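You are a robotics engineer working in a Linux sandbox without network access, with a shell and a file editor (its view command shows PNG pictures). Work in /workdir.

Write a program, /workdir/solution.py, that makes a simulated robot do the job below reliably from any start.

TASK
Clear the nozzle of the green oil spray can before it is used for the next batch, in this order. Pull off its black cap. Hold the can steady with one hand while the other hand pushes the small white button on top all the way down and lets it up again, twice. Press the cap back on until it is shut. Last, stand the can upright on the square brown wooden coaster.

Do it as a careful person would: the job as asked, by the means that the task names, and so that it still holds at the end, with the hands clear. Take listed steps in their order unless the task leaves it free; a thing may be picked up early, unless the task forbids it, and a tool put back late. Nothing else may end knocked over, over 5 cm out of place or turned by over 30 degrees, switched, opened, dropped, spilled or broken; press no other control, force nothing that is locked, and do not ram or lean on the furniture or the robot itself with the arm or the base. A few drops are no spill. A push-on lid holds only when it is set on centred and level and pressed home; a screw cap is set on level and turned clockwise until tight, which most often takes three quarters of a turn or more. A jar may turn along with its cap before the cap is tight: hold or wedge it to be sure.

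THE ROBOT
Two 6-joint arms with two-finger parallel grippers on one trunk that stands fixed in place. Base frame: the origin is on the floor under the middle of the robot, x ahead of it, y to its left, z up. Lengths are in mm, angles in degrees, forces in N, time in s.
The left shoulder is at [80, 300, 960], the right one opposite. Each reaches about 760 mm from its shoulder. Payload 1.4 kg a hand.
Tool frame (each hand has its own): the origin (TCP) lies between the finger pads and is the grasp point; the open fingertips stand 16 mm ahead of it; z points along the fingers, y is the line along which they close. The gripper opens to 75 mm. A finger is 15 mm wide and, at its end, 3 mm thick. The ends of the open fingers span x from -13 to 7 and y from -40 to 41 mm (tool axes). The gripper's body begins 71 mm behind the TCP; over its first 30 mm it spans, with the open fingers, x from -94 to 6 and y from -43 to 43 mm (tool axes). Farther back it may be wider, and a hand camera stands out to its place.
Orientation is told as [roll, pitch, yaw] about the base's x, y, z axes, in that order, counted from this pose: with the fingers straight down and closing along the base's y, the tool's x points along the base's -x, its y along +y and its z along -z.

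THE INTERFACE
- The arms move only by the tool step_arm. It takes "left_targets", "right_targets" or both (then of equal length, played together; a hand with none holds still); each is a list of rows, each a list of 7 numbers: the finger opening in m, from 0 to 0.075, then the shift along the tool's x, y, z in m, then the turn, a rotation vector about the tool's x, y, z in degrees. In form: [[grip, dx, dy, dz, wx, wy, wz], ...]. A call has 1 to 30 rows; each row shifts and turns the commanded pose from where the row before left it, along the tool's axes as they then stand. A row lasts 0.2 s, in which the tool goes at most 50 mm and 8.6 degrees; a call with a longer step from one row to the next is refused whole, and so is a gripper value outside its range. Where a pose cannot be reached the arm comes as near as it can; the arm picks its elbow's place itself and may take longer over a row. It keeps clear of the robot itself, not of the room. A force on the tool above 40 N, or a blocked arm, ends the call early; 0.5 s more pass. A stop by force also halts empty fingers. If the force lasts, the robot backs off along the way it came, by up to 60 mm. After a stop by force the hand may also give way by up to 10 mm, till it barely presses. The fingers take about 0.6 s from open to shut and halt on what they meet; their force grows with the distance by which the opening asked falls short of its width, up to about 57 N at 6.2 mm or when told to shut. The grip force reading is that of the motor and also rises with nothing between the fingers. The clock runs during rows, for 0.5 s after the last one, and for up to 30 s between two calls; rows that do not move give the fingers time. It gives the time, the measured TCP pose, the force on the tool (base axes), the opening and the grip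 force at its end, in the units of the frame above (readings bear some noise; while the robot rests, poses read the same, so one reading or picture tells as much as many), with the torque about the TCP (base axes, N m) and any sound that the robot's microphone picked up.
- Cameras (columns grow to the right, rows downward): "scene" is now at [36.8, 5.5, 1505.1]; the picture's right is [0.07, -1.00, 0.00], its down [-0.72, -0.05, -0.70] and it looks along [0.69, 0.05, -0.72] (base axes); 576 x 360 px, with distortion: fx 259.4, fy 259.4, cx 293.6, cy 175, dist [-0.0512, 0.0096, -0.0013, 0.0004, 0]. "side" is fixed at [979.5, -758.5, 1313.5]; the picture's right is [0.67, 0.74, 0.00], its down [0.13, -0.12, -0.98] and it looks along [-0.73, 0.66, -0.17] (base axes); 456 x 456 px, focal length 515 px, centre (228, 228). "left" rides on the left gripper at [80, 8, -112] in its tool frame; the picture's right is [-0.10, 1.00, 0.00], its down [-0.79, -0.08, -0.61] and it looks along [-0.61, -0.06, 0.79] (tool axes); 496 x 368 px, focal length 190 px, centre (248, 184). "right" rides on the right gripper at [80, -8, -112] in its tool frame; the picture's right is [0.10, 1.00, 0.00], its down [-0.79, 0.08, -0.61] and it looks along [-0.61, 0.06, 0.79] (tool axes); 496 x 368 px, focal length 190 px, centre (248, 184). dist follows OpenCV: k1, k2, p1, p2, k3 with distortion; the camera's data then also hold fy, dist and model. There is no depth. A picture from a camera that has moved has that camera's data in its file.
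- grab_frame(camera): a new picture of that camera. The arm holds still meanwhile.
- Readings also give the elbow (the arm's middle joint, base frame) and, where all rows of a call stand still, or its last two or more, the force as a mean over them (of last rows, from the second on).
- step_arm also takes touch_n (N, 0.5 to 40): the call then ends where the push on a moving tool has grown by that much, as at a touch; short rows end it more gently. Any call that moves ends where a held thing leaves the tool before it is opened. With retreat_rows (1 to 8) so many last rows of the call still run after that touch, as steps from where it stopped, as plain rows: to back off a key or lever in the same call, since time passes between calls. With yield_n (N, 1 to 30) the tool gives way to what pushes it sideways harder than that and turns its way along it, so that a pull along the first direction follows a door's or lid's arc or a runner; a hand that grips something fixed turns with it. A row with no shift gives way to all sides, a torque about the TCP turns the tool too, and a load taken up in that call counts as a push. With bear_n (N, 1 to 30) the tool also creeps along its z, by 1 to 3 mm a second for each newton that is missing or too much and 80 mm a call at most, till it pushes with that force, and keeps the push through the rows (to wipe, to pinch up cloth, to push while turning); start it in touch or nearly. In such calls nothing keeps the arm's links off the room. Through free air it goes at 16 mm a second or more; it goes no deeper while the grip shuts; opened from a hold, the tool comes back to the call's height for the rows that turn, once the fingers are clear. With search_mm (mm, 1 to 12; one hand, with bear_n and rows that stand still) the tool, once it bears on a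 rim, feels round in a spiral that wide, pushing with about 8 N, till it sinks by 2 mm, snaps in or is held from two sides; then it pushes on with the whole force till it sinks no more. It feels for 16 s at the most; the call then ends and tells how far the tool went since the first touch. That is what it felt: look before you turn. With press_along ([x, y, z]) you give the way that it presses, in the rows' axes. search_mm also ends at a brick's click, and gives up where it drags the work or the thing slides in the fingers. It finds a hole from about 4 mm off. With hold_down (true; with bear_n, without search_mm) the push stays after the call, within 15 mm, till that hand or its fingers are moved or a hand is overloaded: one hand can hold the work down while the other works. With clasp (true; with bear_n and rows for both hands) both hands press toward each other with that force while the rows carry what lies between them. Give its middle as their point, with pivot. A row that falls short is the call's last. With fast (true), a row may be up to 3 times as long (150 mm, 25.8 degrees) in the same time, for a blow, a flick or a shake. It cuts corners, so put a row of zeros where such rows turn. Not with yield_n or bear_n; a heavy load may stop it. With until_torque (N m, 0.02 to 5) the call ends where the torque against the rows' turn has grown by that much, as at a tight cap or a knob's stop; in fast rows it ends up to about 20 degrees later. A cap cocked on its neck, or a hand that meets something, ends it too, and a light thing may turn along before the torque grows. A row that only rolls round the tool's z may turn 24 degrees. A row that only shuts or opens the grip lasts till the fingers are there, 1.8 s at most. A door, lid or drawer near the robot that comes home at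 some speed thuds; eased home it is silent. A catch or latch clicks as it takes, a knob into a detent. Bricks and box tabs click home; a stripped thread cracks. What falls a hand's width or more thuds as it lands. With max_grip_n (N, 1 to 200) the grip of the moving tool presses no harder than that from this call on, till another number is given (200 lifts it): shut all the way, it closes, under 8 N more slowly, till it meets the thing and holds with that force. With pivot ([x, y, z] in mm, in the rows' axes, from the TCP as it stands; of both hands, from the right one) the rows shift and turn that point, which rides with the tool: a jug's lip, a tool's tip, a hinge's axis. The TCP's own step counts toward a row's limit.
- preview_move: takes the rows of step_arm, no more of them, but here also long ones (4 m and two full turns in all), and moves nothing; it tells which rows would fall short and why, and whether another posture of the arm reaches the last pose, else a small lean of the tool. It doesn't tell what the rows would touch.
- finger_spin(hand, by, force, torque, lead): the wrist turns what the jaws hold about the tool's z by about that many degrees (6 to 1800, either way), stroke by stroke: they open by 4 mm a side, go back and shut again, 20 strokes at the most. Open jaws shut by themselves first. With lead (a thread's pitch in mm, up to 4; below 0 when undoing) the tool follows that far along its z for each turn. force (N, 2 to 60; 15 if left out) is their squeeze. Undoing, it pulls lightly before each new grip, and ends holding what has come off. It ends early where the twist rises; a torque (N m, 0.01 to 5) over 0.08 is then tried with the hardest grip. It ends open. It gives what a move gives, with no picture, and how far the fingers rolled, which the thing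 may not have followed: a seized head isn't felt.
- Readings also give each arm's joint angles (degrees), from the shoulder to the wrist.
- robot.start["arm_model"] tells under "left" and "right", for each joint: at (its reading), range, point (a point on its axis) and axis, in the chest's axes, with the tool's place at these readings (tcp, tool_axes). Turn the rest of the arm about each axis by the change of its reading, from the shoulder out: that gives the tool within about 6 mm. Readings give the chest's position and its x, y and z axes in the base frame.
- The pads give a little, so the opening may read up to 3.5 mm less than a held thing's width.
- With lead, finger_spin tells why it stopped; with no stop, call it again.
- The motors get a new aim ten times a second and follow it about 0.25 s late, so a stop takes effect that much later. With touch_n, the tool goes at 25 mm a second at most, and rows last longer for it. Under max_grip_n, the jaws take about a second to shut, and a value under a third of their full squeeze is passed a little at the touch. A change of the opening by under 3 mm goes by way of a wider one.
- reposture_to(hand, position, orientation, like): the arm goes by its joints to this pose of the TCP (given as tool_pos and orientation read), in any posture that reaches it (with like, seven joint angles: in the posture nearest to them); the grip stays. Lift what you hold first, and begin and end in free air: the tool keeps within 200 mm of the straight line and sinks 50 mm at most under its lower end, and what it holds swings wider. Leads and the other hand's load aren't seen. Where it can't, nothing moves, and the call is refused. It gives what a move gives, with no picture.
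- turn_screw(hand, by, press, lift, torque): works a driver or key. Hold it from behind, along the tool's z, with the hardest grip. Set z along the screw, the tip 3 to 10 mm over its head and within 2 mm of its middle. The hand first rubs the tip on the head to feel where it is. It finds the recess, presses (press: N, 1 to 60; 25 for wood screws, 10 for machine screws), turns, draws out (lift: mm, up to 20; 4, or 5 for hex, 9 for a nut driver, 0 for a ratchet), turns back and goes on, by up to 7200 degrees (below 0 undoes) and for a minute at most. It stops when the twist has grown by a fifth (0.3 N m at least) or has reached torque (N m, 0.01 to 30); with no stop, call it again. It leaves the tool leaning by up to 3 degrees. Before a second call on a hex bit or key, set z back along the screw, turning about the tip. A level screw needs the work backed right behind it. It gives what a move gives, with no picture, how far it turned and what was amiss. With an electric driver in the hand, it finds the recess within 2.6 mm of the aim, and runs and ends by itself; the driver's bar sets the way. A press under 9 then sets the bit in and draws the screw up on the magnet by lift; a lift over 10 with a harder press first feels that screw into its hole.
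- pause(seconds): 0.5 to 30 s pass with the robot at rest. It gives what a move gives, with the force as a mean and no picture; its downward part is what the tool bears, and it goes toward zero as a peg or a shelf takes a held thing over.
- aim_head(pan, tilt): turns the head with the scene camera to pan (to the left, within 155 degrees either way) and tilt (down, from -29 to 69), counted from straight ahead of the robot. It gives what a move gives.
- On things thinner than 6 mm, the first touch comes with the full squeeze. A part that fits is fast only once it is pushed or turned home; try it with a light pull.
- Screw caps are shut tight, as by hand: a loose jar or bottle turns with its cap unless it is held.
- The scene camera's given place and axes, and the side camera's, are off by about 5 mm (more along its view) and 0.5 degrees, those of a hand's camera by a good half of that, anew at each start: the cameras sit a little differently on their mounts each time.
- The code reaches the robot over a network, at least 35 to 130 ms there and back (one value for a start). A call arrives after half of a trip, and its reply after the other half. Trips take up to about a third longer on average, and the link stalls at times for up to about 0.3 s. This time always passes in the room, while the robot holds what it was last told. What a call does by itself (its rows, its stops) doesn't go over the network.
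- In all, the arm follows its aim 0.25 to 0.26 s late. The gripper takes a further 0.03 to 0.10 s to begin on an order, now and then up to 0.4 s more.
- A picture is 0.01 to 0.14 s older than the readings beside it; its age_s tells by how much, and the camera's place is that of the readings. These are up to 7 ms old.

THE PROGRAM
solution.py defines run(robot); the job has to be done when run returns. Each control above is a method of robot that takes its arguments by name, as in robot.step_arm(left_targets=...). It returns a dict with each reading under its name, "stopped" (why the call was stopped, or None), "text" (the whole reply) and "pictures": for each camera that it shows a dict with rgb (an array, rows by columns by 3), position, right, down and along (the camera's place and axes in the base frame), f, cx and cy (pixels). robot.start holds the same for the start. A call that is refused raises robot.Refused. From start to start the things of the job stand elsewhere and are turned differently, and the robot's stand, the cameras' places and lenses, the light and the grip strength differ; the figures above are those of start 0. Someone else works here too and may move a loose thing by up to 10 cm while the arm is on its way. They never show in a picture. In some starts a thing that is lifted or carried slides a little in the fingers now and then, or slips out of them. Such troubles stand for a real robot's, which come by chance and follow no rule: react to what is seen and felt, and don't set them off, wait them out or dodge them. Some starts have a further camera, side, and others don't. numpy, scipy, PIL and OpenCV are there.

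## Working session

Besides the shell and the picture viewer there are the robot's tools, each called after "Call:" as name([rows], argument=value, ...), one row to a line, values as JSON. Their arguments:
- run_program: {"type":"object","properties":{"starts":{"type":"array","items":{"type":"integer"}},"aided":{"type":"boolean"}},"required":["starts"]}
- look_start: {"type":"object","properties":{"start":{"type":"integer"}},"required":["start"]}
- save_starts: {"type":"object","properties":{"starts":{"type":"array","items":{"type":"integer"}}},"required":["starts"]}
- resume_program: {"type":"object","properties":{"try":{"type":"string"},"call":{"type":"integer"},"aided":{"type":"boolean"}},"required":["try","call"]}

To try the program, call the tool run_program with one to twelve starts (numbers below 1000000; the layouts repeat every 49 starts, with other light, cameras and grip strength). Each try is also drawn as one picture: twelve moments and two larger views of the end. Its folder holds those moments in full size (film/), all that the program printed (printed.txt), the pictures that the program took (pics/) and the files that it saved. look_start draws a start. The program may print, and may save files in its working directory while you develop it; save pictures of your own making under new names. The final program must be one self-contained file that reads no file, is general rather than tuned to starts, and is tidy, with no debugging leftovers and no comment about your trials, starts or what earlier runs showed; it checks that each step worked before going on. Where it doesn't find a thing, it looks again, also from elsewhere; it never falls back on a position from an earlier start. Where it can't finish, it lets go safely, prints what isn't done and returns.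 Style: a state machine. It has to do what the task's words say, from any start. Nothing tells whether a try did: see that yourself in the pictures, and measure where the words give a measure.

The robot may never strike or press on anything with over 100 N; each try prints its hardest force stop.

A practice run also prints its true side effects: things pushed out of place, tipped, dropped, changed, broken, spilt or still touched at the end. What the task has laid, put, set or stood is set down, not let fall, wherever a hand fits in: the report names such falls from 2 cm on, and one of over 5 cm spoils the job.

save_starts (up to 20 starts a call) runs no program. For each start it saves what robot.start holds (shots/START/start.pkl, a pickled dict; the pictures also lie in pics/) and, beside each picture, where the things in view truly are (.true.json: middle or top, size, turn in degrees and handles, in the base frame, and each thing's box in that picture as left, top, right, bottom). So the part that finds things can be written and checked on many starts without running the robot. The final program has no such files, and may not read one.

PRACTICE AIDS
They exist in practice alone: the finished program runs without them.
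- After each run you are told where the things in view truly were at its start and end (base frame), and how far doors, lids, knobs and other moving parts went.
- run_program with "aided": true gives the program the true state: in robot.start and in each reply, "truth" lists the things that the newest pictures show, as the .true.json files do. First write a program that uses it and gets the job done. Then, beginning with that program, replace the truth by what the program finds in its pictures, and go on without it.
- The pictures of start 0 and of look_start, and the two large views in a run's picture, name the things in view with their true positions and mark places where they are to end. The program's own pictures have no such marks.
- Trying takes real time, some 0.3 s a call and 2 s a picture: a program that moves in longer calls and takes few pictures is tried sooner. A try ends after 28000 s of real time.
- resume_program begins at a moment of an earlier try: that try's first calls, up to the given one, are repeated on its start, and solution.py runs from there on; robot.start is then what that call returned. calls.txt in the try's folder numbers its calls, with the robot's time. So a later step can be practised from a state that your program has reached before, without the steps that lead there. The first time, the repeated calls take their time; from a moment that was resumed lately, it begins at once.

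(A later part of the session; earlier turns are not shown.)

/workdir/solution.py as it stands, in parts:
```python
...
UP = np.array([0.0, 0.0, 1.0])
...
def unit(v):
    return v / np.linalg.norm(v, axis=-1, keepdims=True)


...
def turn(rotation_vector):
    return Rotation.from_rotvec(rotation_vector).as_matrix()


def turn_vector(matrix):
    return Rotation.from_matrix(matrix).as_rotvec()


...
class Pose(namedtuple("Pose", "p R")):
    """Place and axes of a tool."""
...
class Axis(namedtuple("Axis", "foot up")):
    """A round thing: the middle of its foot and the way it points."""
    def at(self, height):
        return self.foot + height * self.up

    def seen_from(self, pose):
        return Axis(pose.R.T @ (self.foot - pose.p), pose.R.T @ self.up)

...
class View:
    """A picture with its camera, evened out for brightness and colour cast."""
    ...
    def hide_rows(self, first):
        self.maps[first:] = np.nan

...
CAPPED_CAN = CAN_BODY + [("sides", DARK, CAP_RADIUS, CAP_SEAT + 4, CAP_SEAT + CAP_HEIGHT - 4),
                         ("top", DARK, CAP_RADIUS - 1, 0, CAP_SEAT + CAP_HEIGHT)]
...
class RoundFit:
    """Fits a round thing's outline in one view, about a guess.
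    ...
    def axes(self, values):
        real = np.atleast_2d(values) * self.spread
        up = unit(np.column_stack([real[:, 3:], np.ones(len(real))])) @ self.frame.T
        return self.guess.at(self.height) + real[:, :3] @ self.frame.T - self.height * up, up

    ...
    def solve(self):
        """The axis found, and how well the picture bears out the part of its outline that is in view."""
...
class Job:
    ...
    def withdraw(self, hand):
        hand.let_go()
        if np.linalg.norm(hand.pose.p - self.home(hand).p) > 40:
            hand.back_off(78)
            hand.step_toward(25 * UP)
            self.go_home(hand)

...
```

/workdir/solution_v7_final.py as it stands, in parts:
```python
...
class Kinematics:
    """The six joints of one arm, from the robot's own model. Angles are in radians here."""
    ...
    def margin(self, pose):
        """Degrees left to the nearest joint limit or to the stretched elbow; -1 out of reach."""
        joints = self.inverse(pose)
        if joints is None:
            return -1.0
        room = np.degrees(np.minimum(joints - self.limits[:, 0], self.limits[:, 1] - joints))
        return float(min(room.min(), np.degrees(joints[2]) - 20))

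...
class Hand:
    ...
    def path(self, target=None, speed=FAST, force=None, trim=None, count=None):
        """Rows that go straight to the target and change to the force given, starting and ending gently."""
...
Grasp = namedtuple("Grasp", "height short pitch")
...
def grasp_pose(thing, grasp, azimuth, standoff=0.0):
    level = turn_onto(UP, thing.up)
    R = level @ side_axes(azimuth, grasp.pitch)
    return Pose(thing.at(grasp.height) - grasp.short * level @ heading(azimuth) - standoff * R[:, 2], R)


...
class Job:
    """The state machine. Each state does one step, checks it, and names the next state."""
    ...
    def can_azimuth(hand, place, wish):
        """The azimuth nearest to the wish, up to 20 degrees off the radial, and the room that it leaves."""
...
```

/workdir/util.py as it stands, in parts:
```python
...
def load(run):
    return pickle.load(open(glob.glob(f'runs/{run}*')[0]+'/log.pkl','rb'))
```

```bash
cd /workdir && cat > t60.py <<'EOF'
import json,sys,glob,numpy as np
from PIL import Image
exec(open('solution.py').read())
np.set_printoptions(precision=1,suppress=True,linewidth=200)
def pic(f):
    p=json.load(open(f[:-4]+'.json'));p['rgb']=np.array(Image.open(f).convert('RGB'));return p
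d=sys.argv[1]
for n in sys.argv[2:]:
    f=glob.glob(f'runs/{d}/pics/{n}_*.png')[0];p=pic(f);v=View(p);v.hide_rows(250)
    s=1 if 'right' in f else -1
    C=np.array([[s*0.10,1,0],[-0.79,s*0.08,-0.61],[-0.61,s*0.06,0.79]]);C=unit(C)
    R=v.axes.T@C; R=turn(turn_vector(R)); P=v.origin-R@np.array([80,-8*s,-112.])
    pose=Pose(P,R)
    g=Axis(P+6*unit(R[:,2]*[1,1,0])-100*UP,UP)
    a,q=RoundFit(v,CAPPED_CAN,g,92,(4,16,4),45).solve()
    l=a.seen_from(pose); h=-(l.foot@l.up)
    print(n,'tcp',P,'pitch %.1f'%np.degrees(np.arcsin(-R[2,2])),'h %.1f'%h,'axis pt',l.at(h),'lean',np.degrees(a.up[:2]),'q %.2f'%q)
EOF
python t60.py 065_start577 194 199 205 208 213 215 218 221 226 228 231
```

```text
194 tcp [ 572.6  100.2 1026.4] pitch 11.8 h 93.8 axis pt [-0.1  1.1  0.3] lean [0.4 0.6] q 0.62
199 tcp [ 568.9   96.3 1023.1] pitch 13.1 h 89.1 axis pt [-1.3  2.6  5.6] lean [0.3 0.4] q 0.62
205 tcp [ 569.5   98.  1028.3] pitch 12.7 h 94.2 axis pt [-0.8  2.4  4.1] lean [0.6 0.7] q 0.63
208 tcp [ 570.6   97.7 1031.5] pitch 12.4 h 94.3 axis pt [-0.8  2.7  4.1] lean [0.7 0.4] q 0.45
213 tcp [ 611.    11.5 1050.4] pitch 12.6 h 106.2 axis pt [-0.8  2.9  4.7] lean [2.5 1.9] q 0.55
215 tcp [ 610.3   12.2 1064.9] pitch 10.3 h 105.8 axis pt [-0.8  2.9  4.5] lean [0.5 0.6] q 0.55
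218 tcp [ 624.6  -17.  1065.7] pitch 10.1 h 104.3 axis pt [-0.9  3.3  6.2] lean [1.4 0.9] q 0.54
221 tcp [ 649.1  -76.4 1075.7] pitch 9.1 h 109.7 axis pt [-0.1  3.4  0.9] lean [2.6 1.8] q 0.58
226 tcp [ 664.  -106.4 1078.6] pitch 7.9 h 94.5 axis pt [0.4 3.6 6.1] lean [11.4  7.2] q 0.37
228 tcp [ 668.6 -108.  1091.6] pitch 8.2 h 124.0 axis pt [-1.   3.6 17. ] lean [12.3 -1.7] q 0.32
231 tcp [ 658.1 -109.9 1111. ] pitch 3.7 h 90.6 axis pt [-2.3  1.6  8. ] lean [  7.  -13.1] q 0.26
```

```bash
cd /workdir && grep -l SLID runs/*/dev.txt | wc -l; ls runs/*/dev.txt | wc -l; for f in $(grep -l SLID runs/*/dev.txt | tail -40); do echo "$f: $(grep -E 'SLID|SETBACK|heard| (bring_can|stand_can|park_cap|fetch_cap|shut_cap|pull_cap) ' $f | sed -E 's/ t=[0-9]+//; s/ay can.*//; s/ *None *//; s/The robot heard//' | grep -v click | tr '\n' '|' | cut -c1-520)"; done
```

```text
34
110
runs/020_start15/dev.txt: #6 bring_can |#54 pull_cap |  #70['heard: pop']|#71 park_cap |#121 fetch_cap |#133 shut_cap |  SLID [-0.4  4.2 -0.3] 0.5210327400048239|  #154['heard: snap']|#166 stand_can |
runs/020_start24/dev.txt: #6 bring_can |  SLID [16.   0.2  2.5] 3.905420191231737|#61 pull_cap |  SETBACK a pose was out of reach|
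runs/020_start32/dev.txt: #6 bring_can |  SLID [ 3.5 -0.1 -3.2] 4.206882243881246|  SLID [-6.7  0.2  4.9] 0.658443380725289|  SETBACK the right hand does not see what it is after|
runs/020_start39/dev.txt: #6 bring_can |#58 pull_cap |  #84['heard: pop']|#85 park_cap |#134 fetch_cap |#146 shut_cap |  #165['heard: snap']|#177 stand_can |  SLID [ 5.1 -2.6 -3.9] 1.0314895498858565|  SETBACK the right hand does not see what it is after|
runs/020_start4/dev.txt: #4 bring_can |  SLID [ 2.1  2.7 -2.3] 1.876378151371862|#61 pull_cap |  #71['heard: pop']|#72 park_cap |#120 fetch_cap |#132 shut_cap |  #149['heard: snap']|#161 stand_can |
runs/021_start21/dev.txt: #6 bring_can |#70 pull_cap |  #95['heard: pop']|#97 park_cap |  SLID [-9.5 -4.8  6.6] 1.5145193966404629|#151 fetch_cap |#167 shut_cap |  SETBACK the left hand does not see what it is after|#176 park_cap |#193 fetch_cap |#209 shut_cap |  SETBACK the left hand does not see what it is after|#218 park_cap |#235 fetch_cap |#249 shut_cap |  #264['heard: snap']|
runs/022_start2/dev.txt: #4 bring_can |#56 pull_cap |  #72['heard: pop']|#73 park_cap |#121 fetch_cap |#136 shut_cap |  #150['heard: snap']|#162 stand_can |  SLID [ 6.5 -3.4 -6.9] 3.5834526160142386|#218 stand_can |
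runs/028_start112/dev.txt: #4 bring_can |  SLID [11.4  2.7 -1.3] 3.524520432967938|#62 pull_cap |  #78['heard: pop']|#79 park_cap |#127 fetch_cap |#142 shut_cap |  #153['heard: snap']|#165 stand_can |
runs/028_start123/dev.txt: #4 bring_can |#56 pull_cap |  #77['heard: pop']|#78 park_cap |#125 fetch_cap |#143 shut_cap |  #154['heard: snap']|#166 stand_can |  SLID [30.9  1.2  6.4] 1.8774903711728188|#219 stand_can |
runs/030_start142/dev.txt: #4 bring_can |  SETBACK the right hand does not see what it is after|#12 bring_can |#62 pull_cap |  #73['heard: pop']|#74 park_cap |#121 fetch_cap |  SETBACK the left hand does not see what it is after|#148 fetch_cap |#166 shut_cap |  #181['heard: snap']|#193 stand_can |  SETBACK the coaster is no longer where it was|#243 stand_can |  SLID [ 8.5 -1.8 -1.5] 3.3163892876516603|
runs/039_start123/dev.txt: #4 bring_can |#59 pull_cap |  #81['heard: pop']|#82 park_cap |#139 fetch_cap |#156 shut_cap |  #170['heard: snap']|#182 stand_can |  SLID [17.6  2.2  0.7] 3.3787403370863145|  SLID [-13.    0.3  -4.2] 0.5388001013111128|#246 stand_can |  SLID [18.1  2.8  3. ] 1.0879756947651276|
runs/039_start315/dev.txt: #6 bring_can |  SLID [32.6 -0.8 -1.8] 3.8625814873860036|#61 pull_cap |  #76['heard: pop']|#77 park_cap |#124 fetch_cap |#143 shut_cap |  #159['heard: snap']|#171 stand_can |
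runs/040_start303/dev.txt: #7 bring_can |  SLID [54.7  3.8 31.5] 0.44685520536277484|#47 stand_can |  SLID [39.4 -0.4  6.5] 3.8471473811254833|#103 bring_can |  SLID [28.3 -0.7 -5.3] 2.75253801718451|  SLID [ 4.1  0.7 -1.8] 8.512453982186162|#161 stand_can |  SLID [42.  -1.5  8. ] 3.6995934041031595|#215 bring_can |  SLID [29.4 -0.7  8. ] 4.46131608742394|  SLID [1.5 0.9 0.7] 8.035782814252855|#284 stand_can |  SLID [54.4  1.4  8. ] 2.63126939968917|
runs/040_start314/dev.txt: #7 bring_can |  SLID [36.6 -2.4  0.6] 3.1585678588438166|#54 stand_can |  SLID [24.1 -1.6  3.7] 4.181931352621285|  SLID [50.3 -0.2  3. ] 1.880348249195258|#104 bring_can |  SLID [41.  -1.1 -3.7] 5.639198140341378|#159 stand_can |  SLID [50.4 -2.2 15. ] 4.017300306011437|  SLID [-8.3  2.4 13.5] 1.1833671542736426|#210 bring_can |  SLID [24.  -0.6  4.7] 2.256596602903886|#267 stand_can |  SLID [39.8 -2.2 13.1] 4.076758159117992|
runs/040_start315/dev.txt: #7 bring_can |#49 stand_can |  SLID [33.7 -1.  -2.4] 2.7009780757170923|#100 bring_can |  SLID [33.2 -2.2  1.9] 4.44450960252663|#158 stand_can |  #177['heard: pop']|  SETBACK the right hand does not see what it is after|  #187['heard: thud, thud']|
runs/042_start302/dev.txt: #7 bring_can |#50 stand_can |  SLID [32.5 -1.9  0.5] 1.0933703771916106|#98 bring_can |  SLID [41.6 -1.7  4.2] 5.337562446783445|#151 stand_can |  SLID [34.4  0.9 10.8] 5.666605792544541|#200 bring_can |#249 stand_can |  SLID [41.3 -0.9  3.1] 4.913272196725034|
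runs/042_start303/dev.txt: #7 bring_can |  SLID [39.3 -0.4 12.6] 3.4562164777747864|#55 stand_can |  SLID [35.7  0.8  7.9] 5.046556175147471|#113 bring_can |  SLID [31.8 -1.3 -1.7] 3.4540155220028566|#168 stand_can |  SLID [43.6  1.7  8.5] 5.614635563503905|#225 bring_can |  SLID [27.   4.4 -9.4] 0.03316908006185328|#278 stand_can |  SLID [27.7  3.2 19.5] 6.719453693486738|
runs/042_start304/dev.txt: #5 bring_can |  SLID [42.5 -2.8 11.4] 5.932758558280038|#57 stand_can |  SLID [27.8 -3.5  7.2] 3.737264117356436|#101 bring_can |#140 stand_can |  SLID [31.7 -3.6  7. ] 4.295392855038738|#188 bring_can |  SLID [ 41.7  -2.2 -19.1] 2.058518411364248|#234 stand_can |  SLID [24.7 -2.   6.2] 1.9706716851346764|
runs/042_start314/dev.txt: #7 bring_can |  SLID [29.5 -1.8 -1.9] 0.587502589531605|  SLID [ -9.    0.6 -11.2] 7.123179759554868|  SLID [47.5 -2.   4.8] 0.3687927885701309|#50 stand_can |#99 bring_can |#141 stand_can |#186 bring_can |  SLID [ 34.7  -0.7 -16.3] 6.384161015529111|#232 stand_can |  SLID [37.4  1.8 11.8] 4.323728051161701|
runs/042_start315/dev.txt: #7 bring_can |#48 stand_can |  SLID [36.6  0.2  5.9] 5.386837310074598|#102 bring_can |  SLID [31.3 -4.5 -2.7] 8.098934843264823|#158 stand_can |  SLID [26.7 -2.9 -5.4] 2.421718042734855|  SLID [26.4  0.2  8.1] 2.156877299799551|#207 bring_can |  SLID [33.1 -5.3  7.8] 11.147884203663915|#263 stand_can |  SLID [27.7 -0.3  8.5] 3.344774328304347|
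runs/045_start411/dev.txt: #4 bring_can |  #37['heard: pop']|#62 pull_cap |  SETBACK the left hand does not see what it is after|#98 pull_cap |#118 park_cap |#165 fetch_cap |#180 shut_cap |  #192['heard: snap']|#204 stand_can |  #241['heard: pop']|  #251['heard: snap']|#255 bring_can |  SLID [26.7  1.5  5.8] 2.4119587567170737|#309 pull_cap |  #318['heard: pop']|#319 park_cap |#335 fetch_cap |#352 shut_cap |  #367['heard: snap']|#379 stand_can |
runs/046_start123/dev.txt: #4 bring_can |  SLID [11.9  0.8  1.5] 7.1436239837514615|  SLID [17.8 -0.1  2.1] 2.368372448697984|#66 pull_cap |  #75['heard: pop']|#76 park_cap |#125 fetch_cap |#140 shut_cap |  #151['heard: snap']|#163 stand_can |  SLID [16.   1.5  0.8] 3.586917241329603|  SLID [-11.6  -0.1  -3. ] 0.6920828932951967|#220 stand_can |  SETBACK the right hand does not see what it is after|
runs/046_start401/dev.txt: #6 bring_can |  SLID [11.9 -0.1  3.4] 1.008633234336161|#77 pull_cap |  #89['heard: pop']|#90 park_cap |#138 fetch_cap |#154 shut_cap |  #170['heard: snap']|#182 stand_can |
runs/047_start302/dev.txt: #7 bring_can |  SLID [43.3 -1.5 23. ] 4.963186736905879|#49 stand_can |  SLID [26.4 -1.3 -0.3] 3.6342167526817146|#105 bring_can |  SLID [20.9 -1.9 -3.6] 14.111507906533935|#163 stand_can |  SLID [33.8 -2.8  9.9] 5.6887779813288875|#213 bring_can |  SLID [35.5 -3.7  2.2] 4.378088593556291|#268 stand_can |  SLID [27.9  1.5  8. ] 3.6871579220993134|
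runs/047_start303/dev.txt: #7 bring_can |  SLID [30.4 -0.  -3.3] 2.4321879546259186|#49 stand_can |  SLID [43.4  3.9 20.6] 7.2793763514327114|#101 bring_can |#151 stand_can |  SLID [48.2  4.6 15.2] 6.346005645098802|#205 bring_can |  #233['heard: thud']|  SETBACK the right hand has lost its load|
runs/047_start304/dev.txt: #5 bring_can |#52 stand_can |  SLID [34.3 -0.8  8.7] 3.0577063900834394|#103 bring_can |#144 stand_can |#189 bring_can |#231 stand_can |  SLID [29.6 -1.2  3.6] 3.052335185059451|
runs/047_start314/dev.txt: #7 bring_can |#50 stand_can |  SLID [38.   0.3  6.9] 5.0651597866887075|  SLID [ 3.5 -0.1 -1.5] 8.232212863560552|#102 bring_can |  SLID [ 37.4  -2.6 -16.2] 10.540686018868378|#155 stand_can |  SLID [34.7 -2.9  4.7] 2.9561265310581994|#206 bring_can |  SLID [30.1 -2.6 -3.6] 5.788694552936027|#251 stand_can |  SLID [36.9  2.1  9.5] 5.016239467329871|
runs/050_start516/dev.txt: #6 bring_can |  #34['heard: pop']|  #36['heard: snap']|#58 pull_cap |  #70['heard: pop']|#71 park_cap |#116 fetch_cap |#133 shut_cap |  #146['heard: snap']|#158 stand_can |  SLID [18.1  0.3  3.5] 0.322028040716899|
runs/053_start525/dev.txt: #4 bring_can |  SLID [24.5  1.5  7.4] 1.1171399060291143|#57 pull_cap |  #79['heard: pop']|#81 park_cap |#130 fetch_cap |#151 shut_cap |  SETBACK the cap did not snap shut|#168 park_cap |#184 fetch_cap |#206 shut_cap |  #218['heard: snap']|#230 stand_can |
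runs/054_start512/dev.txt: #6 bring_can |  SLID [ 9.4  2.2 -2.1] 3.352641528938686|#60 pull_cap |  #75['heard: pop']|#76 park_cap |#123 fetch_cap |#145 shut_cap |  #164['heard: snap']|#176 stand_can |
runs/054_start525/dev.txt: #4 bring_can |  SLID [23.6  4.6  1.7] 3.763292075706923|  SLID [31.9  0.5  6. ] 1.171116439771099|#56 pull_cap |  #75['heard: pop']|  #77['heard: snap']|  SETBACK the cap does not come off|#105 pull_cap |  #126['heard: pop']|#128 park_cap |  SLID [-2.1 -1.7  3.7] 8.743109947690819|#175 fetch_cap |#195 shut_cap |  #215['heard: snap']|#227 stand_can |
runs/064_start525/dev.txt: #4 bring_can |#67 pull_cap |  SETBACK the cap does not come off|#108 pull_cap |  SETBACK the cap does not come off|  #128['heard: pop']|  #133['heard: snap']|#151 pull_cap |  #156['heard: pop']|#166 park_cap |  SLID [ 0.3 -0.9  0.3] 8.584650378050606|#211 fetch_cap |#227 shut_cap |  #239['heard: snap']|#251 stand_can |  SLID [26.   3.9  7.4] 0.868671801243132|
runs/064_start530/dev.txt: #4 bring_can |  SLID [13.3  2.8  4.3] 0.7820197180660361|#75 pull_cap |  #84['heard: pop']|#85 park_cap |#132 fetch_cap |#147 shut_cap |  #158['heard: snap']|#170 stand_can |
runs/064_start570/dev.txt: #4 bring_can |#55 pull_cap |  #69['heard: pop']|#70 park_cap |#115 fetch_cap |#134 shut_cap |  #146['heard: snap']|#158 stand_can |#212 stand_can |  SLID [22.9 -0.6  0.2] 1.3238532534894503|  #243['heard: pop']|#256 bring_can |#329 pull_cap |#339 park_cap |#355 fetch_cap |#370 shut_cap |  #384['heard: snap']|#396 stand_can |#455 stand_can |  SLID [17.5 -1.4  3.3] 0.2969448492050067|  SLID [13.6  1.   4.6] 0.9966088273668573|  SLID [-9.8  0.1 -2.5] 0.1695966867145367|  SLID [-20.5  -0.   -4.4] 0.070665693532323|
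```

```bash
cd /workdir && cat build.py; ls src *.py | tr '\n' ' '; grep -l "stand_can" *.py src/*.py | tr '\n' ' '; echo; sed -n '/#158 /,$p' runs/040_start315/dev.txt | cut -c1-200 | head -40; echo ----; sed -n '/#204 t/,/#255/p' runs/045_start411/dev.txt | cut -c1-200; echo ---; sed -n '/#212 t/,/#256/p' runs/064_start570/dev.txt | cut -c1-200
```

```text
import sys,re
parts=''.join(open(f'src/{n}.py').read() for n in('a_head','b_vision','c_arm','d_job'))
if len(sys.argv)>1 and sys.argv[1]=='final': open('solution.py','w').write(parts)
elif len(sys.argv)>1: open('solution.py','w').write(parts+open(sys.argv[1]).read())
else:
    job=open('src/d_job.py').read();job=job[job.index('# -- the states'):job.index('# -- the machine')]
    st=[n for n in re.findall(r'    def (\w+)\(self\):',job) if n!='run']
    open('solution.py','w').write(parts+f'\n_STATES={st}\n'+open('src/z_dev.py').read())
build.py calls.py clear.py fing.py kin.py lg.py mont.py pr.py r2.py show.py solution.py solution_v2_final.py solution_v3_final.py solution_v4_final.py solution_v5_final.py solution_v6_final.py solution_v7_final.py stiff.py stiff2.py t1.py t10.py t11.py t12.py t13.py t14.py t15.py t16.py t17.py t18.py t19.py t2.py t3.py t30.py t31.py t32.py t33.py t34.py t35.py t36.py t37.py t38.py t39.py t4.py t40.py t41.py t42.py t43.py t44.py t45.py t46.py t47.py t48.py t49.py t5.py t50.py t51.py t52.py t53.py t54.py t55.py t6.py t60.py t7.py t8.py t9.py tab.py top.py util.py vt.py  src: a_head.py b_vision.py c_arm.py d_job.py z_dev.py solution.py solution_v2_final.py solution_v3_final.py solution_v4_final.py solution_v5_final.py solution_v6_final.py solution_v7_final.py t16.py t17.py t31.py t32.py t33.py t45.py t51.py src/d_job.py 
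#158 t=189 stand_can ay can[512, 92, 1016]t0 an cap[512, 92, 1104]t0 oaster[631, -333, 944]t0
  #161 fit right [ 517.    93.8 1045.4] d [ 7.5 -1.2  0.4] lean [-0.7 -1.7] q 0.63
  #164 fit right [ 516.3   90.1 1046.4] d [-0.7 -3.7  1. ] lean [ 0.3 -1.5] q 0.66
  #167 fit right [ 515.7   89.8 1047.3] d [-0.6 -0.3  0.9] lean [-0.1 -1.7] q 0.69
  #170 fit right [ 514.2   88.6 1047.1] d [-1.5 -1.2 -0.2] lean [ 0.9 -1.3] q 0.63
  #173 fit right [ 519.1   88.8 1068.3] d [ 1.2 -1.7 14.8] lean [ 0.9 -0.7] q 0.46
  #177 None ['heard: pop']
  #178 fit right [ 539.7  -13.5 1111.2] d [-7.7  0.4 26.4] lean [ 4.8 -9.8] q 0.18
  #178 fit right [ 553.7   -1.  1087.3] d [ 6.3 12.8  2.5] lean [  8. -18.] q 0.31
  SETBACK the right hand does not see what it is after
#178 t=213 recover ay can[536, 21, 1020]t19 an cap[535, -17, 1121]t17 oaster[631, -333, 944]t0
#184 t=222 let_go ay can[539, 1, 1018]t32 an cap[535, -31, 1096]t18 oaster[631, -333, 944]t0
  #187 None ['heard: thud, thud']
#187 t=229 end ay can[477, -22, 968]t90 an cap[397, -87, 984]t96 oaster[631, -333, 944]t0
----
#204 t=258 stand_can ay can[394, 91, 1016]t0 an cap[394, 91, 1104]t0 oaster[476, -182, 944]t0
  #207 fit right [ 409.    95.9 1044.5] d [10.   2.9  8.5] lean [ 0.1 -0.1] q 0.72
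  #210 fit right [ 411.6  100.5 1048.6] d [2.6 4.6 4.1] lean [-4.  -1.3] q 0.74
  #212 fit right [ 404.6   99.  1047.5] d [-7.  -1.4 -1.1] lean [-2.7 -0.4] q 0.70
  #217 fit right [ 399.5   97.8 1045.9] d [-5.1 -1.3 -1.6] lean [-3.  -0.4] q 0.61
  #220 fit right [ 398.7  100.  1046.6] d [-0.8  2.3  0.7] lean [-2.3 -0.2] q 0.62
  #225 fit right [ 399.    99.4 1046.8] d [ 0.3 -0.6  0.2] lean [-2.3  0.2] q 0.66
  #228 fit right [ 393.7  100.4 1047.3] d [-6.2  0.8 11.7] lean [-0.8  2. ] q 0.46
  #231 fit right [ 405.9   76.  1067.4] d [-2.8  2.5 16.1] lean [-3.3 -0.4] q 0.46
  #237 fit right [ 437.8  -52.5 1068.5] d [-6.5  0.8 11.8] lean [-1.2  1.9] q 0.52
  #239 fit right [ 448.2  -82.6 1069.9] d [-5.9  1.2 12.3] lean [-1.   2.4] q 0.50
  #241 None ['heard: pop']
  #245 fit right [ 470.4 -176.1 1066.8] d [-6.6  1.  11.3] lean [-1.3  2.1] q 0.50
  #251 None ['heard: snap']
#254 t=313 survey ay can[468, -180, 1025]t0 an cap[469, -181, 1112]t0 oaster[476, -182, 944]t0
#255 t=313 bring_can ay can[468, -180, 1025]t0 an cap[469, -181, 1112]t0 oaster[476, -182, 944]t0
---
#212 t=259 stand_can ay can[470, -337, 1025]t0 an cap[470, -337, 1113]t0 oaster[459, -311, 944]t0
  #214 fit right [ 481.1 -340.4 1035.3] d [ 6.6  6.6 -5.7] lean [5.7 0.8] q 0.39
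  #214 fit right [ 476.5 -341.   991.7] d [  2.    6.  -49.3] lean [9.3 1.1] q 0.57
  #218 fit right [ 481.6 -336.7 1005.6] d [ 5.1  4.3 13.9] lean [7.9 2.4] q 0.58
  #223 fit right [ 482.8 -338.8 1010.2] d [ 1.2 -2.1  4.6] lean [7.6 2.4] q 0.61
  #226 fit right [ 485.8 -337.9 1015.3] d [2.9 0.9 5.1] lean [9.2 2.2] q 0.57
  #229 fit right [ 486.9 -337.  1017.6] d [1.2 0.9 2.4] lean [9.5 2. ] q 0.60
  #232 fit right [ 484.3 -337.7 1016.6] d [-2.6 -0.6 -1. ] lean [9.4 2. ] q 0.60
  #238 fit right [ 479.6 -338.7 1015.9] d [-5.7 -0.3 -6.7] lean [9. 2.] q 0.53
  SLID [22.9 -0.6  0.2] 1.3238532534894503
  #240 fit right [ 481.8 -338.5 1030.9] d [ 1.8  0.5 14.9] lean [8.8 2.1] q 0.54
  #242 fit right [ 475.5 -309.3 1036.4] d [ 2.4  0.2 15.3] lean [7.4 1.9] q 0.55
  #243 None ['heard: pop']
  #245 fit right [ 467.2 -308.5 1025.1] d [ 1.4  0.5 14.4] lean [11.4  2. ] q 0.53
#255 t=302 survey ay can[456, -305, 1025]t0 an cap[455, -305, 1115]t0 oaster[460, -311, 944]t0
#256 t=302 bring_can ay can[456, -305, 1025]t0 an cap[455, -305, 1115]t0 oaster[460, -311, 944]t0
```

```bash
cd /workdir && cat t45.py | head -60; echo ------; cat t51.py | head -50; ls shots | wc -l
```

```text
# true drops of the can / cap relative to the hand between calls
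import pickle,sys,glob,numpy as np
n=0
for pat in sys.argv[1:]:
  for f in sorted(glob.glob(f'runs/{pat}_*/log.pkl')):
    try: L=pickle.load(open(f,'rb'))
    except Exception: continue
    ref=None;out=[];n+=1
    for e in L:
        if e[0]!='move' or 'oil spray can' not in e[4]: continue
        d=e[3]
        if d['state'] in('bring_can','stand_can') and d['w']<62 and d['force'][2]>1:
            r=d['pose'][0][2]-e[4]['oil spray can']['centre'][2]
            if ref is not None and r-ref>4.5: out.append((e[1],d['state'][0],round(r-ref),d['w'],e[4]['oil spray can']['tilt']))
            ref=r
        elif d['state'] in('park_cap','shut_cap','fetch_cap') and e[2]=='left' and 48<d['w']<62 and 'spray can cap' in e[4] and abs(d['force'][2])<.1:
            r=d['pose'][0][2]-e[4]['spray can cap']['centre'][2]
            if ref is not None and r-ref>6: out.append((e[1],d['state'],round(r-ref),d['w']))
            ref=r
        else: ref=None
    if out: print(f[5:-8],out)
print(n)
------
import glob,re,numpy as np
n=0
for f in sorted(glob.glob('runs/0[2-5]*/dev.txt')):
    snd=[];st=''
    for l in open(f):
        if 'heard' in l: snd.append((l.split()[0],st,re.findall(r'heard: ([^\']*)',l)[0]))
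        m=re.match(r'#\d+ t=\d+ (\w+) ay can\[(.*?)\]t(\d+) an cap\[(.*?)\]t(\d+)',l)
        m0=re.match(r'#\d+ t=\d+ (\w+)',l)
        if m0: st=m0.group(1)
        if m and st in('stand_can','end','hold_can'):
            a,b=(np.array(eval(m.group(k))) for k in (2,4));d=b-a
            if m.group(3)=='0' and np.abs(d[:2]).max()<15 and 80<d[2]<95:
                n+=1
                if np.abs(d[:2]).max()>=2 or d[2]!=88 and d[2]!=89 or m.group(5)!='0': print(f[5:-8],st,d,'tilt',m.group(5),snd[-3:])
print(n)
80
```

```bash
cd /workdir && cat > t61.py <<'EOF'
import pickle,glob,json,numpy as np,os
exec(open('solution_v7_final.py').read())
seen={}
for d in sorted(glob.glob('shots/*')):
    n=int(os.path.basename(d))
    if n%49 in seen: continue
    s=pickle.load(open(d+'/start.pkl','rb'))
    T={}
    for f in glob.glob(d+'/**/*.true.json',recursive=True):
        j=json.load(open(f))
        for t in (j if isinstance(j,list) else j.get('things',j.get('truth',[]))): T[t['name']]=t
    seen[n%49]=(s,T)
print(len(seen))
class H: pass
res={}
for g in (Grasp(92,6,12),Grasp(152,6,10),Grasp(152,6,16),Grasp(152,6,22),Grasp(152,6,28)):
    CARRY_GRASP=g;rooms=[]
    for k,(s,T) in seen.items():
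        if 'oil spray can' not in T or 'wooden coaster' not in T: continue
        hs={}
        for nm in('left','right'):
            h=H();h.arm=Kinematics(s['arm_model'][nm],np.array(s['chest position']));hs[nm]=h
        can=np.array([*T['oil spray can']['centre'][:2],940.]);co=np.array([*T['wooden coaster']['centre'][:2],940.])
        a,r=Job.can_azimuth(hs['right'],can,75)
        if r<15 and can[1]>0: a,r=Job.can_azimuth(hs['left'],can,-30)
        a2,r2=Job.can_azimuth(hs['right'],co,45)
        sp=[hs['right'].arm.margin(grasp_pose(Axis(np.array([x,100,940.]),UP),g,75)) for x in (390,470,550)]
        rooms.append((r,r2,*sp))
    rooms=np.array(rooms);print(g,len(rooms),'min',rooms.min(0).round(),'p10',np.percentile(rooms,10,0).round(),'med',np.median(rooms,0).round())
EOF
python t61.py
```

```text
49
Grasp(height=92, short=6, pitch=12) 49 min [16. 34. 54. 48. 43.] p10 [23. 41. 54. 48. 43.] med [49. 59. 54. 48. 43.]
Grasp(height=152, short=6, pitch=10) 49 min [15. 37. 54. 47. 41.] p10 [22. 46. 54. 47. 41.] med [61. 61. 54. 47. 41.]
Grasp(height=152, short=6, pitch=16) 49 min [16. 23. 55. 49. 27.] p10 [22. 42. 55. 49. 27.] med [61. 61. 55. 49. 27.]
Grasp(height=152, short=6, pitch=22) 49 min [-1. 12. 57. 49. -2.] p10 [39. 29. 57. 49. -2.] med [56. 62. 57. 49. -1.]
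Grasp(height=152, short=6, pitch=28) 49 min [-1. -1. 60. 36. -1.] p10 [25. 17. 60. 36. -1.] med [46. 60. 60. 36. -1.]
```

```bash
cd /workdir && cat > src/y_stress.py <<'EOF'

CARRY_GRASP = Grasp(152.0, 6.0, 10.0)
_N = [0]
def _hold_can(self):
    self.shut = True
    self.withdraw(self.right)
    return self.survey
Job.hold_can = _hold_can
_survey = Job.survey
def _survey2(self):
    nxt = _survey(self)
    if nxt is None and _N[0] < 2:
        _N[0] += 1; self.shut = False
        return self.bring_can
    return nxt
Job.survey = _survey2
MOST_SETBACKS = 3
EOF
python build.py && python - <<'EOF'
s=open('/workdir/solution.py').read()
i=s.index('\n_STATES=')
open('/workdir/solution.py','w').write(s[:i]+open('/workdir/src/y_stress.py').read()+s[i:])
EOF
python -m py_compile solution.py && echo ok
```

```text
ok
```

Call:
run_program(starts=[302,303,304,314,315,577], aided=true)

```text
start 302: the program ran to its end; ended at 319 s after 268 calls; force stops 0; side effects: none; picture: runs/066_start302/film.png
truly, at the start (base frame, mm): oil spray can middle [595.0, 150.0, 1016.0], turned -14.0 degrees; wooden coaster middle [660.0, -148.0, 944.0], turned 46.0 degrees; spray can cap middle [595.0, 150.0, 1104.0], turned -14.0 degrees; right baking cupboard door middle [518.0, -346.0, 525.0], turned to 0.0 degrees (shut 0.0, open 108.0)
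truly, at the end (base frame, mm): oil spray can middle [660.0, -141.0, 1025.0], turned 66.0 degrees; wooden coaster middle [661.0, -148.0, 944.0], turned 46.0 degrees; spray can cap middle [660.0, -141.0, 1113.0], turned 66.0 degrees
truly, parts that move: right baking cupboard door turns from 0 (shut) to 108 (open) degrees: 0 at the start, 0 to 0 on the way, 0 at the end; kitchen scale tare button slides from 0 (shut) to 2 (open) mm: -0 at the start, -0 to -0 on the way, -0 at the end
Not done: pressing the button twice

start 303: the program ran to its end; ended at 336 s after 284 calls; force stops 0; side effects: none; picture: runs/066_start303/film.png
truly, at the start (base frame, mm): oil spray can middle [673.0, 70.0, 1016.0], turned -31.0 degrees; wooden coaster middle [546.0, -200.0, 944.0], turned 68.0 degrees; right baking cupboard door middle [518.0, -346.0, 525.0], turned to 0.0 degrees (shut 0.0, open 108.0)
truly, at the end (base frame, mm): oil spray can middle [539.0, -197.0, 1025.0], turned 39.0 degrees; wooden coaster middle [546.0, -200.0, 944.0], turned 68.0 degrees; spray can cap middle [539.0, -197.0, 1113.0], turned 39.0 degrees
truly, parts that move: right baking cupboard door turns from 0 (shut) to 108 (open) degrees: 0 at the start, 0 to 0 on the way, 0 at the end; kitchen scale tare button slides from 0 (shut) to 2 (open) mm: -0 at the start, -0 to -0 on the way, -0 at the end
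Not done: pressing the button twice

start 304: the program ran to its end; ended at 282 s after 237 calls; force stops 0; side effects: none; picture: runs/066_start304/film.png
truly, at the start (base frame, mm): oil spray can middle [592.0, -116.0, 1016.0], turned -8.0 degrees; wooden coaster middle [474.0, -108.0, 944.0], turned -161.0 degrees
truly, at the end (base frame, mm): oil spray can middle [468.0, -109.0, 1025.0], turned 90.0 degrees; wooden coaster middle [474.0, -108.0, 944.0], turned -161.0 degrees; spray can cap middle [468.0, -109.0, 1113.0], turned 90.0 degrees; measuring jug middle [715.0, -540.0, 1012.0], turned -70.0 degrees
truly, parts that move: kitchen scale tare button slides from 0 (shut) to 2 (open) mm: -0 at the start, -0 to -0 on the way, -0 at the end
Not done: pressing the button twice

start 314: the program ran to its end; ended at 304 s after 258 calls; force stops 0; side effects: none; picture: runs/066_start314/film.png
truly, at the start (base frame, mm): oil spray can middle [636.0, 211.0, 1016.0], turned 9.0 degrees; wooden coaster middle [535.0, -186.0, 944.0], turned 12.0 degrees; spray can cap middle [636.0, 211.0, 1104.0], turned 9.0 degrees; right baking cupboard door middle [518.0, -346.0, 525.0], turned to 0.0 degrees (shut 0.0, open 108.0)
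truly, at the end (base frame, mm): oil spray can middle [535.0, -185.0, 1025.0], turned 90.0 degrees; wooden coaster middle [535.0, -186.0, 944.0], turned 12.0 degrees; spray can cap middle [535.0, -185.0, 1113.0], turned 90.0 degrees
truly, parts that move: right baking cupboard door turns from 0 (shut) to 108 (open) degrees: 0 at the start, 0 to 0 on the way, 0 at the end
Not done: pressing the button twice

start 315: the program ran to its end; ended at 309 s after 264 calls; force stops 0; side effects: none; picture: runs/066_start315/film.png
truly, at the start (base frame, mm): oil spray can middle [615.0, 145.0, 1016.0], turned 96.0 degrees; wooden coaster middle [631.0, -333.0, 944.0], turned 73.0 degrees; spray can cap middle [615.0, 145.0, 1104.0], turned 96.0 degrees; right baking cupboard door middle [518.0, -446.0, 525.0], turned to 0.0 degrees (shut 0.0, open 108.0)
truly, at the end (base frame, mm): oil spray can middle [635.0, -327.0, 1025.0], turned -162.0 degrees; wooden coaster middle [632.0, -333.0, 944.0], turned 73.0 degrees; spray can cap middle [635.0, -327.0, 1113.0], turned -162.0 degrees
truly, parts that move: right baking cupboard door turns from 0 (shut) to 108 (open) degrees: 0 at the start, 0 to 0 on the way, 0 at the end
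Not done: pressing the button twice

start 577: the program ran to its end; ended at 306 s after 266 calls; force stops 0; side effects: none; picture: runs/066_start577/film.png
truly, at the start (base frame, mm): oil spray can middle [604.0, 97.0, 1016.0], turned -136.0 degrees; wooden coaster middle [650.0, -102.0, 944.0], turned -149.0 degrees; spray can cap middle [604.0, 97.0, 1104.0], turned -136.0 degrees; right baking cupboard door middle [568.0, -396.0, 525.0], turned to 0.0 degrees (shut 0.0, open 108.0)
truly, at the end (base frame, mm): oil spray can middle [655.0, -103.0, 1025.0], turned -23.0 degrees; wooden coaster middle [650.0, -102.0, 944.0], turned -149.0 degrees; spray can cap middle [655.0, -103.0, 1113.0], turned -23.0 degrees
truly, parts that move: right baking cupboard door turns from 0 (shut) to 108 (open) degrees: 0 at the start, 0 to 0 on the way, 0 at the end; kitchen scale tare button slides from 0 (shut) to 2 (open) mm: -0 at the start, -0 to -0 on the way, -0 at the end
Not done: pressing the button twice
```

```bash
cd /workdir && for f in runs/066_*/dev.txt; do echo "$f: $(grep -E 'SLID|SETBACK|heard| (bring_can|stand_can) ' $f | sed -E 's/ t=[0-9]+//; s/ay can.*//; s/ *None *//; s/\] ([0-9]+)\.[0-9]+/] \1/' | tr '\n' '|' | cut -c1-700)"; done; python t45.py 066; grep -h " fit " runs/066_*/dev.txt | awk '{print $NF}' | sort -n | awk '{a[NR]=$1} END {print a[1],a[2],a[3],a[int(NR*.05)],a[int(NR/2)],NR}'
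```

```text
runs/066_start302/dev.txt: #6 bring_can |#42 stand_can |#97 bring_can |#140 stand_can |#188 bring_can |#230 stand_can |
runs/066_start303/dev.txt: #6 bring_can |#39 stand_can |#94 bring_can |#140 stand_can |#191 bring_can |#237 stand_can |
runs/066_start304/dev.txt: #4 bring_can |#52 stand_can |#89 bring_can |#125 stand_can |#169 bring_can |#203 stand_can |
runs/066_start314/dev.txt: #6 bring_can |#45 stand_can |#97 bring_can |#138 stand_can |#174 bring_can |#216 stand_can |
runs/066_start315/dev.txt: #6 bring_can |#37 stand_can |#83 bring_can |#128 stand_can |#175 bring_can |#221 stand_can |
runs/066_start577/dev.txt: #6 bring_can |#39 stand_can |#81 bring_can |#129 stand_can |#178 bring_can |#220 stand_can |
6
0.51 0.52 0.52 0.54 0.62 319
```

```bash
cd /workdir && rm src/y_stress.py && python build.py final && cmp solution.py solution_v7_final.py && awk 'length>120' solution.py | wc -l && grep -nE "truth|open\(|pickle|dev\b" solution.py; python -m py_compile solution.py && echo clean
```

```text
0
clean
```

Call:
run_program(starts=[584,585,586,587,588,589,590,591,592,593,594,595])

```text
start 584: the program ran to its end; ended at 278 s after 217 calls; force stops 0; side effects: none; picture: runs/067_start584/film.png
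truly, at the start (base frame, mm): oil spray can middle [577.0, 86.0, 1016.0], turned -23.0 degrees; wooden coaster middle [479.0, -37.0, 944.0], turned -102.0 degrees; right baking cupboard door middle [468.0, -396.0, 525.0], turned to 0.0 degrees (shut 0.0, open 108.0); spray can cap middle [577.0, 86.0, 1104.0], turned -23.0 degrees
truly, at the end (base frame, mm): oil spray can middle [477.0, -40.0, 1025.0], turned -4.0 degrees; wooden coaster middle [479.0, -37.0, 944.0], turned -103.0 degrees; spray can cap middle [477.0, -40.0, 1113.0], turned -15.0 degrees
truly, parts that move: right baking cupboard door turns from 0 (shut) to 108 (open) degrees: 0 at the start, 0 to 0 on the way, 0 at the end; spray button slides from 0 (shut) to 3 (open) mm: -0 at the start, -0 to 2.7 on the way, -0 at the end; top drawer slides from 0 (shut) to 615 (open) mm: 0 at the start, 0 to 0 on the way, 0 at the end
Done.

start 585: the program ran to its end; ended at 252 s after 211 calls; force stops 0; side effects: none; picture: runs/067_start585/film.png
truly, at the start (base frame, mm): oil spray can middle [430.0, 125.0, 1016.0], turned -18.0 degrees; wooden coaster middle [404.0, -216.0, 944.0], turned -180.0 degrees; spray can cap middle [430.0, 125.0, 1104.0], turned -18.0 degrees
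truly, at the end (base frame, mm): oil spray can middle [402.0, -215.0, 1025.0], turned -4.0 degrees; wooden coaster middle [404.0, -216.0, 944.0], turned -180.0 degrees; spray can cap middle [402.0, -215.0, 1113.0], turned -1.0 degrees; measuring jug middle [715.0, -490.0, 1012.0], turned -70.0 degrees
truly, parts that move: spray button slides from 0 (shut) to 3 (open) mm: -0 at the start, -0 to 3 on the way, -0 at the end
Done.

start 586: the program ran to its end; ended at 265 s after 218 calls; force stops 0; side effects: none; picture: runs/067_start586/film.png
truly, at the start (base frame, mm): oil spray can middle [596.0, 111.0, 1016.0], turned -142.0 degrees; wooden coaster middle [660.0, -214.0, 944.0], turned 160.0 degrees; spray can cap middle [596.0, 111.0, 1104.0], turned -142.0 degrees; right baking cupboard door middle [518.0, -446.0, 525.0], turned to 0.0 degrees (shut 0.0, open 108.0)
truly, at the end (base frame, mm): oil spray can middle [661.0, -216.0, 1025.0], turned -129.0 degrees; wooden coaster middle [660.0, -214.0, 944.0], turned 160.0 degrees; spray can cap middle [661.0, -216.0, 1113.0], turned -129.0 degrees
truly, parts that move: right baking cupboard door turns from 0 (shut) to 108 (open) degrees: 0 at the start, 0 to 0 on the way, 0 at the end; spray button slides from 0 (shut) to 3 (open) mm: -0 at the start, -0 to 3 on the way, -0 at the end; top drawer slides from 0 (shut) to 615 (open) mm: 0 at the start, 0 to 0 on the way, 0 at the end; kitchen scale tare button slides from 0 (shut) to 2 (open) mm: -0 at the start, -0 to -0 on the way, -0 at the end
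Done.

start 587: the program ran to its end; ended at 265 s after 202 calls; force stops 0; side effects: none; picture: runs/067_start587/film.png
truly, at the start (base frame, mm): oil spray can middle [578.0, 96.0, 1016.0], turned 121.0 degrees; wooden coaster middle [569.0, -211.0, 944.0], turned -148.0 degrees; spray can cap middle [578.0, 96.0, 1104.0], turned 121.0 degrees
truly, at the end (base frame, mm): oil spray can middle [572.0, -213.0, 1025.0], turned 140.0 degrees; wooden coaster middle [569.0, -211.0, 944.0], turned -148.0 degrees; spray can cap middle [572.0, -213.0, 1113.0], turned 142.0 degrees
truly, parts that move: top drawer slides from 0 (shut) to 615 (open) mm: 0 at the start, 0 to 0 on the way, 0 at the end; spray button slides from 0 (shut) to 3 (open) mm: -0 at the start, -0 to 2.9 on the way, -0 at the end
Done.

start 588: the program ran to its end; ended at 260 s after 204 calls; force stops 0; side effects: none; picture: runs/067_start588/film.png
truly, at the start (base frame, mm): oil spray can middle [565.0, -15.0, 1016.0], turned -90.0 degrees; wooden coaster middle [510.0, -204.0, 944.0], turned -46.0 degrees; spray can cap middle [565.0, -15.0, 1104.0], turned -90.0 degrees
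truly, at the end (base frame, mm): oil spray can middle [511.0, -203.0, 1025.0], turned -65.0 degrees; wooden coaster middle [510.0, -204.0, 944.0], turned -46.0 degrees; spray can cap middle [511.0, -203.0, 1113.0], turned -61.0 degrees
truly, parts that move: kitchen scale tare button slides from 0 (shut) to 2 (open) mm: -0 at the start, -0 to -0 on the way, -0 at the end; spray button slides from 0 (shut) to 3 (open) mm: -0 at the start, -0 to 3 on the way, -0 at the end; top drawer slides from 0 (shut) to 615 (open) mm: 0 at the start, 0 to 0 on the way, 0 at the end
Done.

start 589: the program ran to its end; ended at 274 s after 236 calls; force stops 0; side effects: none; picture: runs/067_start589/film.png
truly, at the start (base frame, mm): oil spray can middle [548.0, 131.0, 1016.0], turned -132.0 degrees; wooden coaster middle [553.0, -94.0, 944.0], turned -90.0 degrees; spray can cap middle [548.0, 131.0, 1104.0], turned -132.0 degrees; right baking cupboard door middle [518.0, -346.0, 525.0], turned to 0.0 degrees (shut 0.0, open 108.0)
truly, at the end (base frame, mm): oil spray can middle [557.0, -104.0, 1025.0], turned -116.0 degrees; wooden coaster middle [554.0, -99.0, 944.0], turned -89.0 degrees; spray can cap middle [557.0, -104.0, 1113.0], turned -117.0 degrees
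truly, parts that move: right baking cupboard door turns from 0 (shut) to 108 (open) degrees: 0 at the start, 0 to 0 on the way, 0 at the end; spray button slides from 0 (shut) to 3 (open) mm: -0 at the start, -0 to 3 on the way, -0 at the end
Done.

start 590: the program ran to its end; ended at 297 s after 241 calls; force stops 0; side effects: none; picture: runs/067_start590/film.png
truly, at the start (base frame, mm): oil spray can middle [568.0, 90.0, 1016.0], turned -62.0 degrees; wooden coaster middle [511.0, -225.0, 944.0], turned -22.0 degrees; spray can cap middle [568.0, 90.0, 1104.0], turned -62.0 degrees
truly, at the end (base frame, mm): oil spray can middle [516.0, -221.0, 1025.0], turned -48.0 degrees; wooden coaster middle [511.0, -225.0, 944.0], turned -22.0 degrees; spray can cap middle [516.0, -221.0, 1113.0], turned -62.0 degrees; measuring jug middle [715.0, -490.0, 1012.0], turned -70.0 degrees
truly, parts that move: kitchen scale tare button slides from 0 (shut) to 2 (open) mm: -0 at the start, -0 to -0 on the way, -0 at the end; spray button slides from 0 (shut) to 3 (open) mm: -0 at the start, -0 to 2.4 on the way, -0 at the end; top drawer slides from 0 (shut) to 615 (open) mm: 0 at the start, 0 to 0 on the way, 0 at the end
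Done.

start 591: the program ran to its end; ended at 244 s after 197 calls; force stops 0; side effects: none; picture: runs/067_start591/film.png
truly, at the start (base frame, mm): oil spray can middle [466.0, 72.0, 1016.0], turned -34.0 degrees; wooden coaster middle [565.0, -168.0, 944.0], turned -117.0 degrees
truly, at the end (base frame, mm): oil spray can middle [566.0, -175.0, 1025.0], turned -22.0 degrees; wooden coaster middle [565.0, -168.0, 944.0], turned -117.0 degrees; spray can cap middle [566.0, -175.0, 1113.0], turned -22.0 degrees
truly, parts that move: spray button slides from 0 (shut) to 3 (open) mm: -0 at the start, -0 to 3 on the way, -0 at the end; top drawer slides from 0 (shut) to 615 (open) mm: 0 at the start, 0 to 0 on the way, 0 at the end; kitchen scale tare button slides from 0 (shut) to 2 (open) mm: -0 at the start, -0 to -0 on the way, -0 at the end
Done.

start 592: the program ran to its end; ended at 243 s after 197 calls; force stops 0; side effects: none; picture: runs/067_start592/film.png
truly, at the start (base frame, mm): oil spray can middle [535.0, 204.0, 1016.0], turned -109.0 degrees; wooden coaster middle [481.0, -41.0, 944.0], turned 40.0 degrees; spray can cap middle [535.0, 204.0, 1104.0], turned -109.0 degrees
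truly, at the end (base frame, mm): oil spray can middle [483.0, -43.0, 1025.0], turned -91.0 degrees; wooden coaster middle [481.0, -41.0, 944.0], turned 40.0 degrees; spray can cap middle [483.0, -43.0, 1113.0], turned -89.0 degrees; measuring jug middle [715.0, -440.0, 1012.0], turned -70.0 degrees
truly, parts that move: spray button slides from 0 (shut) to 3 (open) mm: -0 at the start, -0 to 2.7 on the way, -0 at the end; kitchen scale tare button slides from 0 (shut) to 2 (open) mm: -0 at the start, -0 to -0 on the way, -0 at the end
Done.

start 593: the program ran to its end; ended at 270 s after 217 calls; force stops 0; side effects: none; picture: runs/067_start593/film.png
truly, at the start (base frame, mm): oil spray can middle [583.0, 135.0, 1016.0], turned -60.0 degrees; wooden coaster middle [661.0, -75.0, 944.0], turned 141.0 degrees; spray can cap middle [583.0, 135.0, 1104.0], turned -60.0 degrees; right baking cupboard door middle [518.0, -346.0, 525.0], turned to 0.0 degrees (shut 0.0, open 108.0)
truly, at the end (base frame, mm): oil spray can middle [657.0, -71.0, 1025.0], turned -40.0 degrees; wooden coaster middle [661.0, -75.0, 944.0], turned 141.0 degrees; spray can cap middle [657.0, -71.0, 1113.0], turned -40.0 degrees
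truly, parts that move: right baking cupboard door turns from 0 (shut) to 108 (open) degrees: 0 at the start, 0 to 0 on the way, 0 at the end; spray button slides from 0 (shut) to 3 (open) mm: -0 at the start, -0 to 2.3 on the way, -0 at the end
Done.

start 594: the program ran to its end; ended at 286 s after 224 calls; force stops 0; side effects: none; picture: runs/067_start594/film.png
truly, at the start (base frame, mm): oil spray can middle [506.0, 13.0, 1016.0], turned -82.0 degrees; wooden coaster middle [585.0, -300.0, 944.0], turned 63.0 degrees; spray can cap middle [506.0, 13.0, 1104.0], turned -82.0 degrees; right baking cupboard door middle [468.0, -446.0, 525.0], turned to 0.0 degrees (shut 0.0, open 108.0)
truly, at the end (base frame, mm): oil spray can middle [579.0, -290.0, 1025.0], turned -62.0 degrees; spray button middle [579.0, -290.0, 1110.0], slid to -0.0 (shut 0.0, open 3.0); wooden coaster middle [586.0, -300.0, 944.0], turned 63.0 degrees; spray can cap middle [579.0, -290.0, 1113.0], turned -62.0 degrees
truly, parts that move: right baking cupboard door turns from 0 (shut) to 108 (open) degrees: 0 at the start, 0 to 0 on the way, 0 at the end; spray button slides from 0 (shut) to 3 (open) mm: -0 at the start, -0 to 2.6 on the way, -0 at the end; top drawer slides from 0 (shut) to 615 (open) mm: 0 at the start, 0 to 0 on the way, 0 at the end; kettle switch turns from 0 (shut) to 14 (open) degrees: 0 at the start, 0 to 0 on the way, 0 at the end
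Done.

start 595: the program ran to its end; ended at 255 s after 190 calls; force stops 0; side effects: none; picture: runs/067_start595/film.png
truly, at the start (base frame, mm): oil spray can middle [463.0, -118.0, 1016.0], turned 73.0 degrees; wooden coaster middle [423.0, -263.0, 944.0], turned 26.0 degrees; spray can cap middle [463.0, -118.0, 1104.0], turned 73.0 degrees
truly, at the end (base frame, mm): oil spray can middle [421.0, -268.0, 1025.0], turned 101.0 degrees; wooden coaster middle [423.0, -263.0, 944.0], turned 26.0 degrees; spray can cap middle [421.0, -268.0, 1113.0], turned 96.0 degrees
truly, parts that move: spray button slides from 0 (shut) to 3 (open) mm: -0 at the start, -0 to 3 on the way, -0 at the end; top drawer slides from 0 (shut) to 615 (open) mm: 0 at the start, 0 to 0 on the way, 0 at the end
Done.
```

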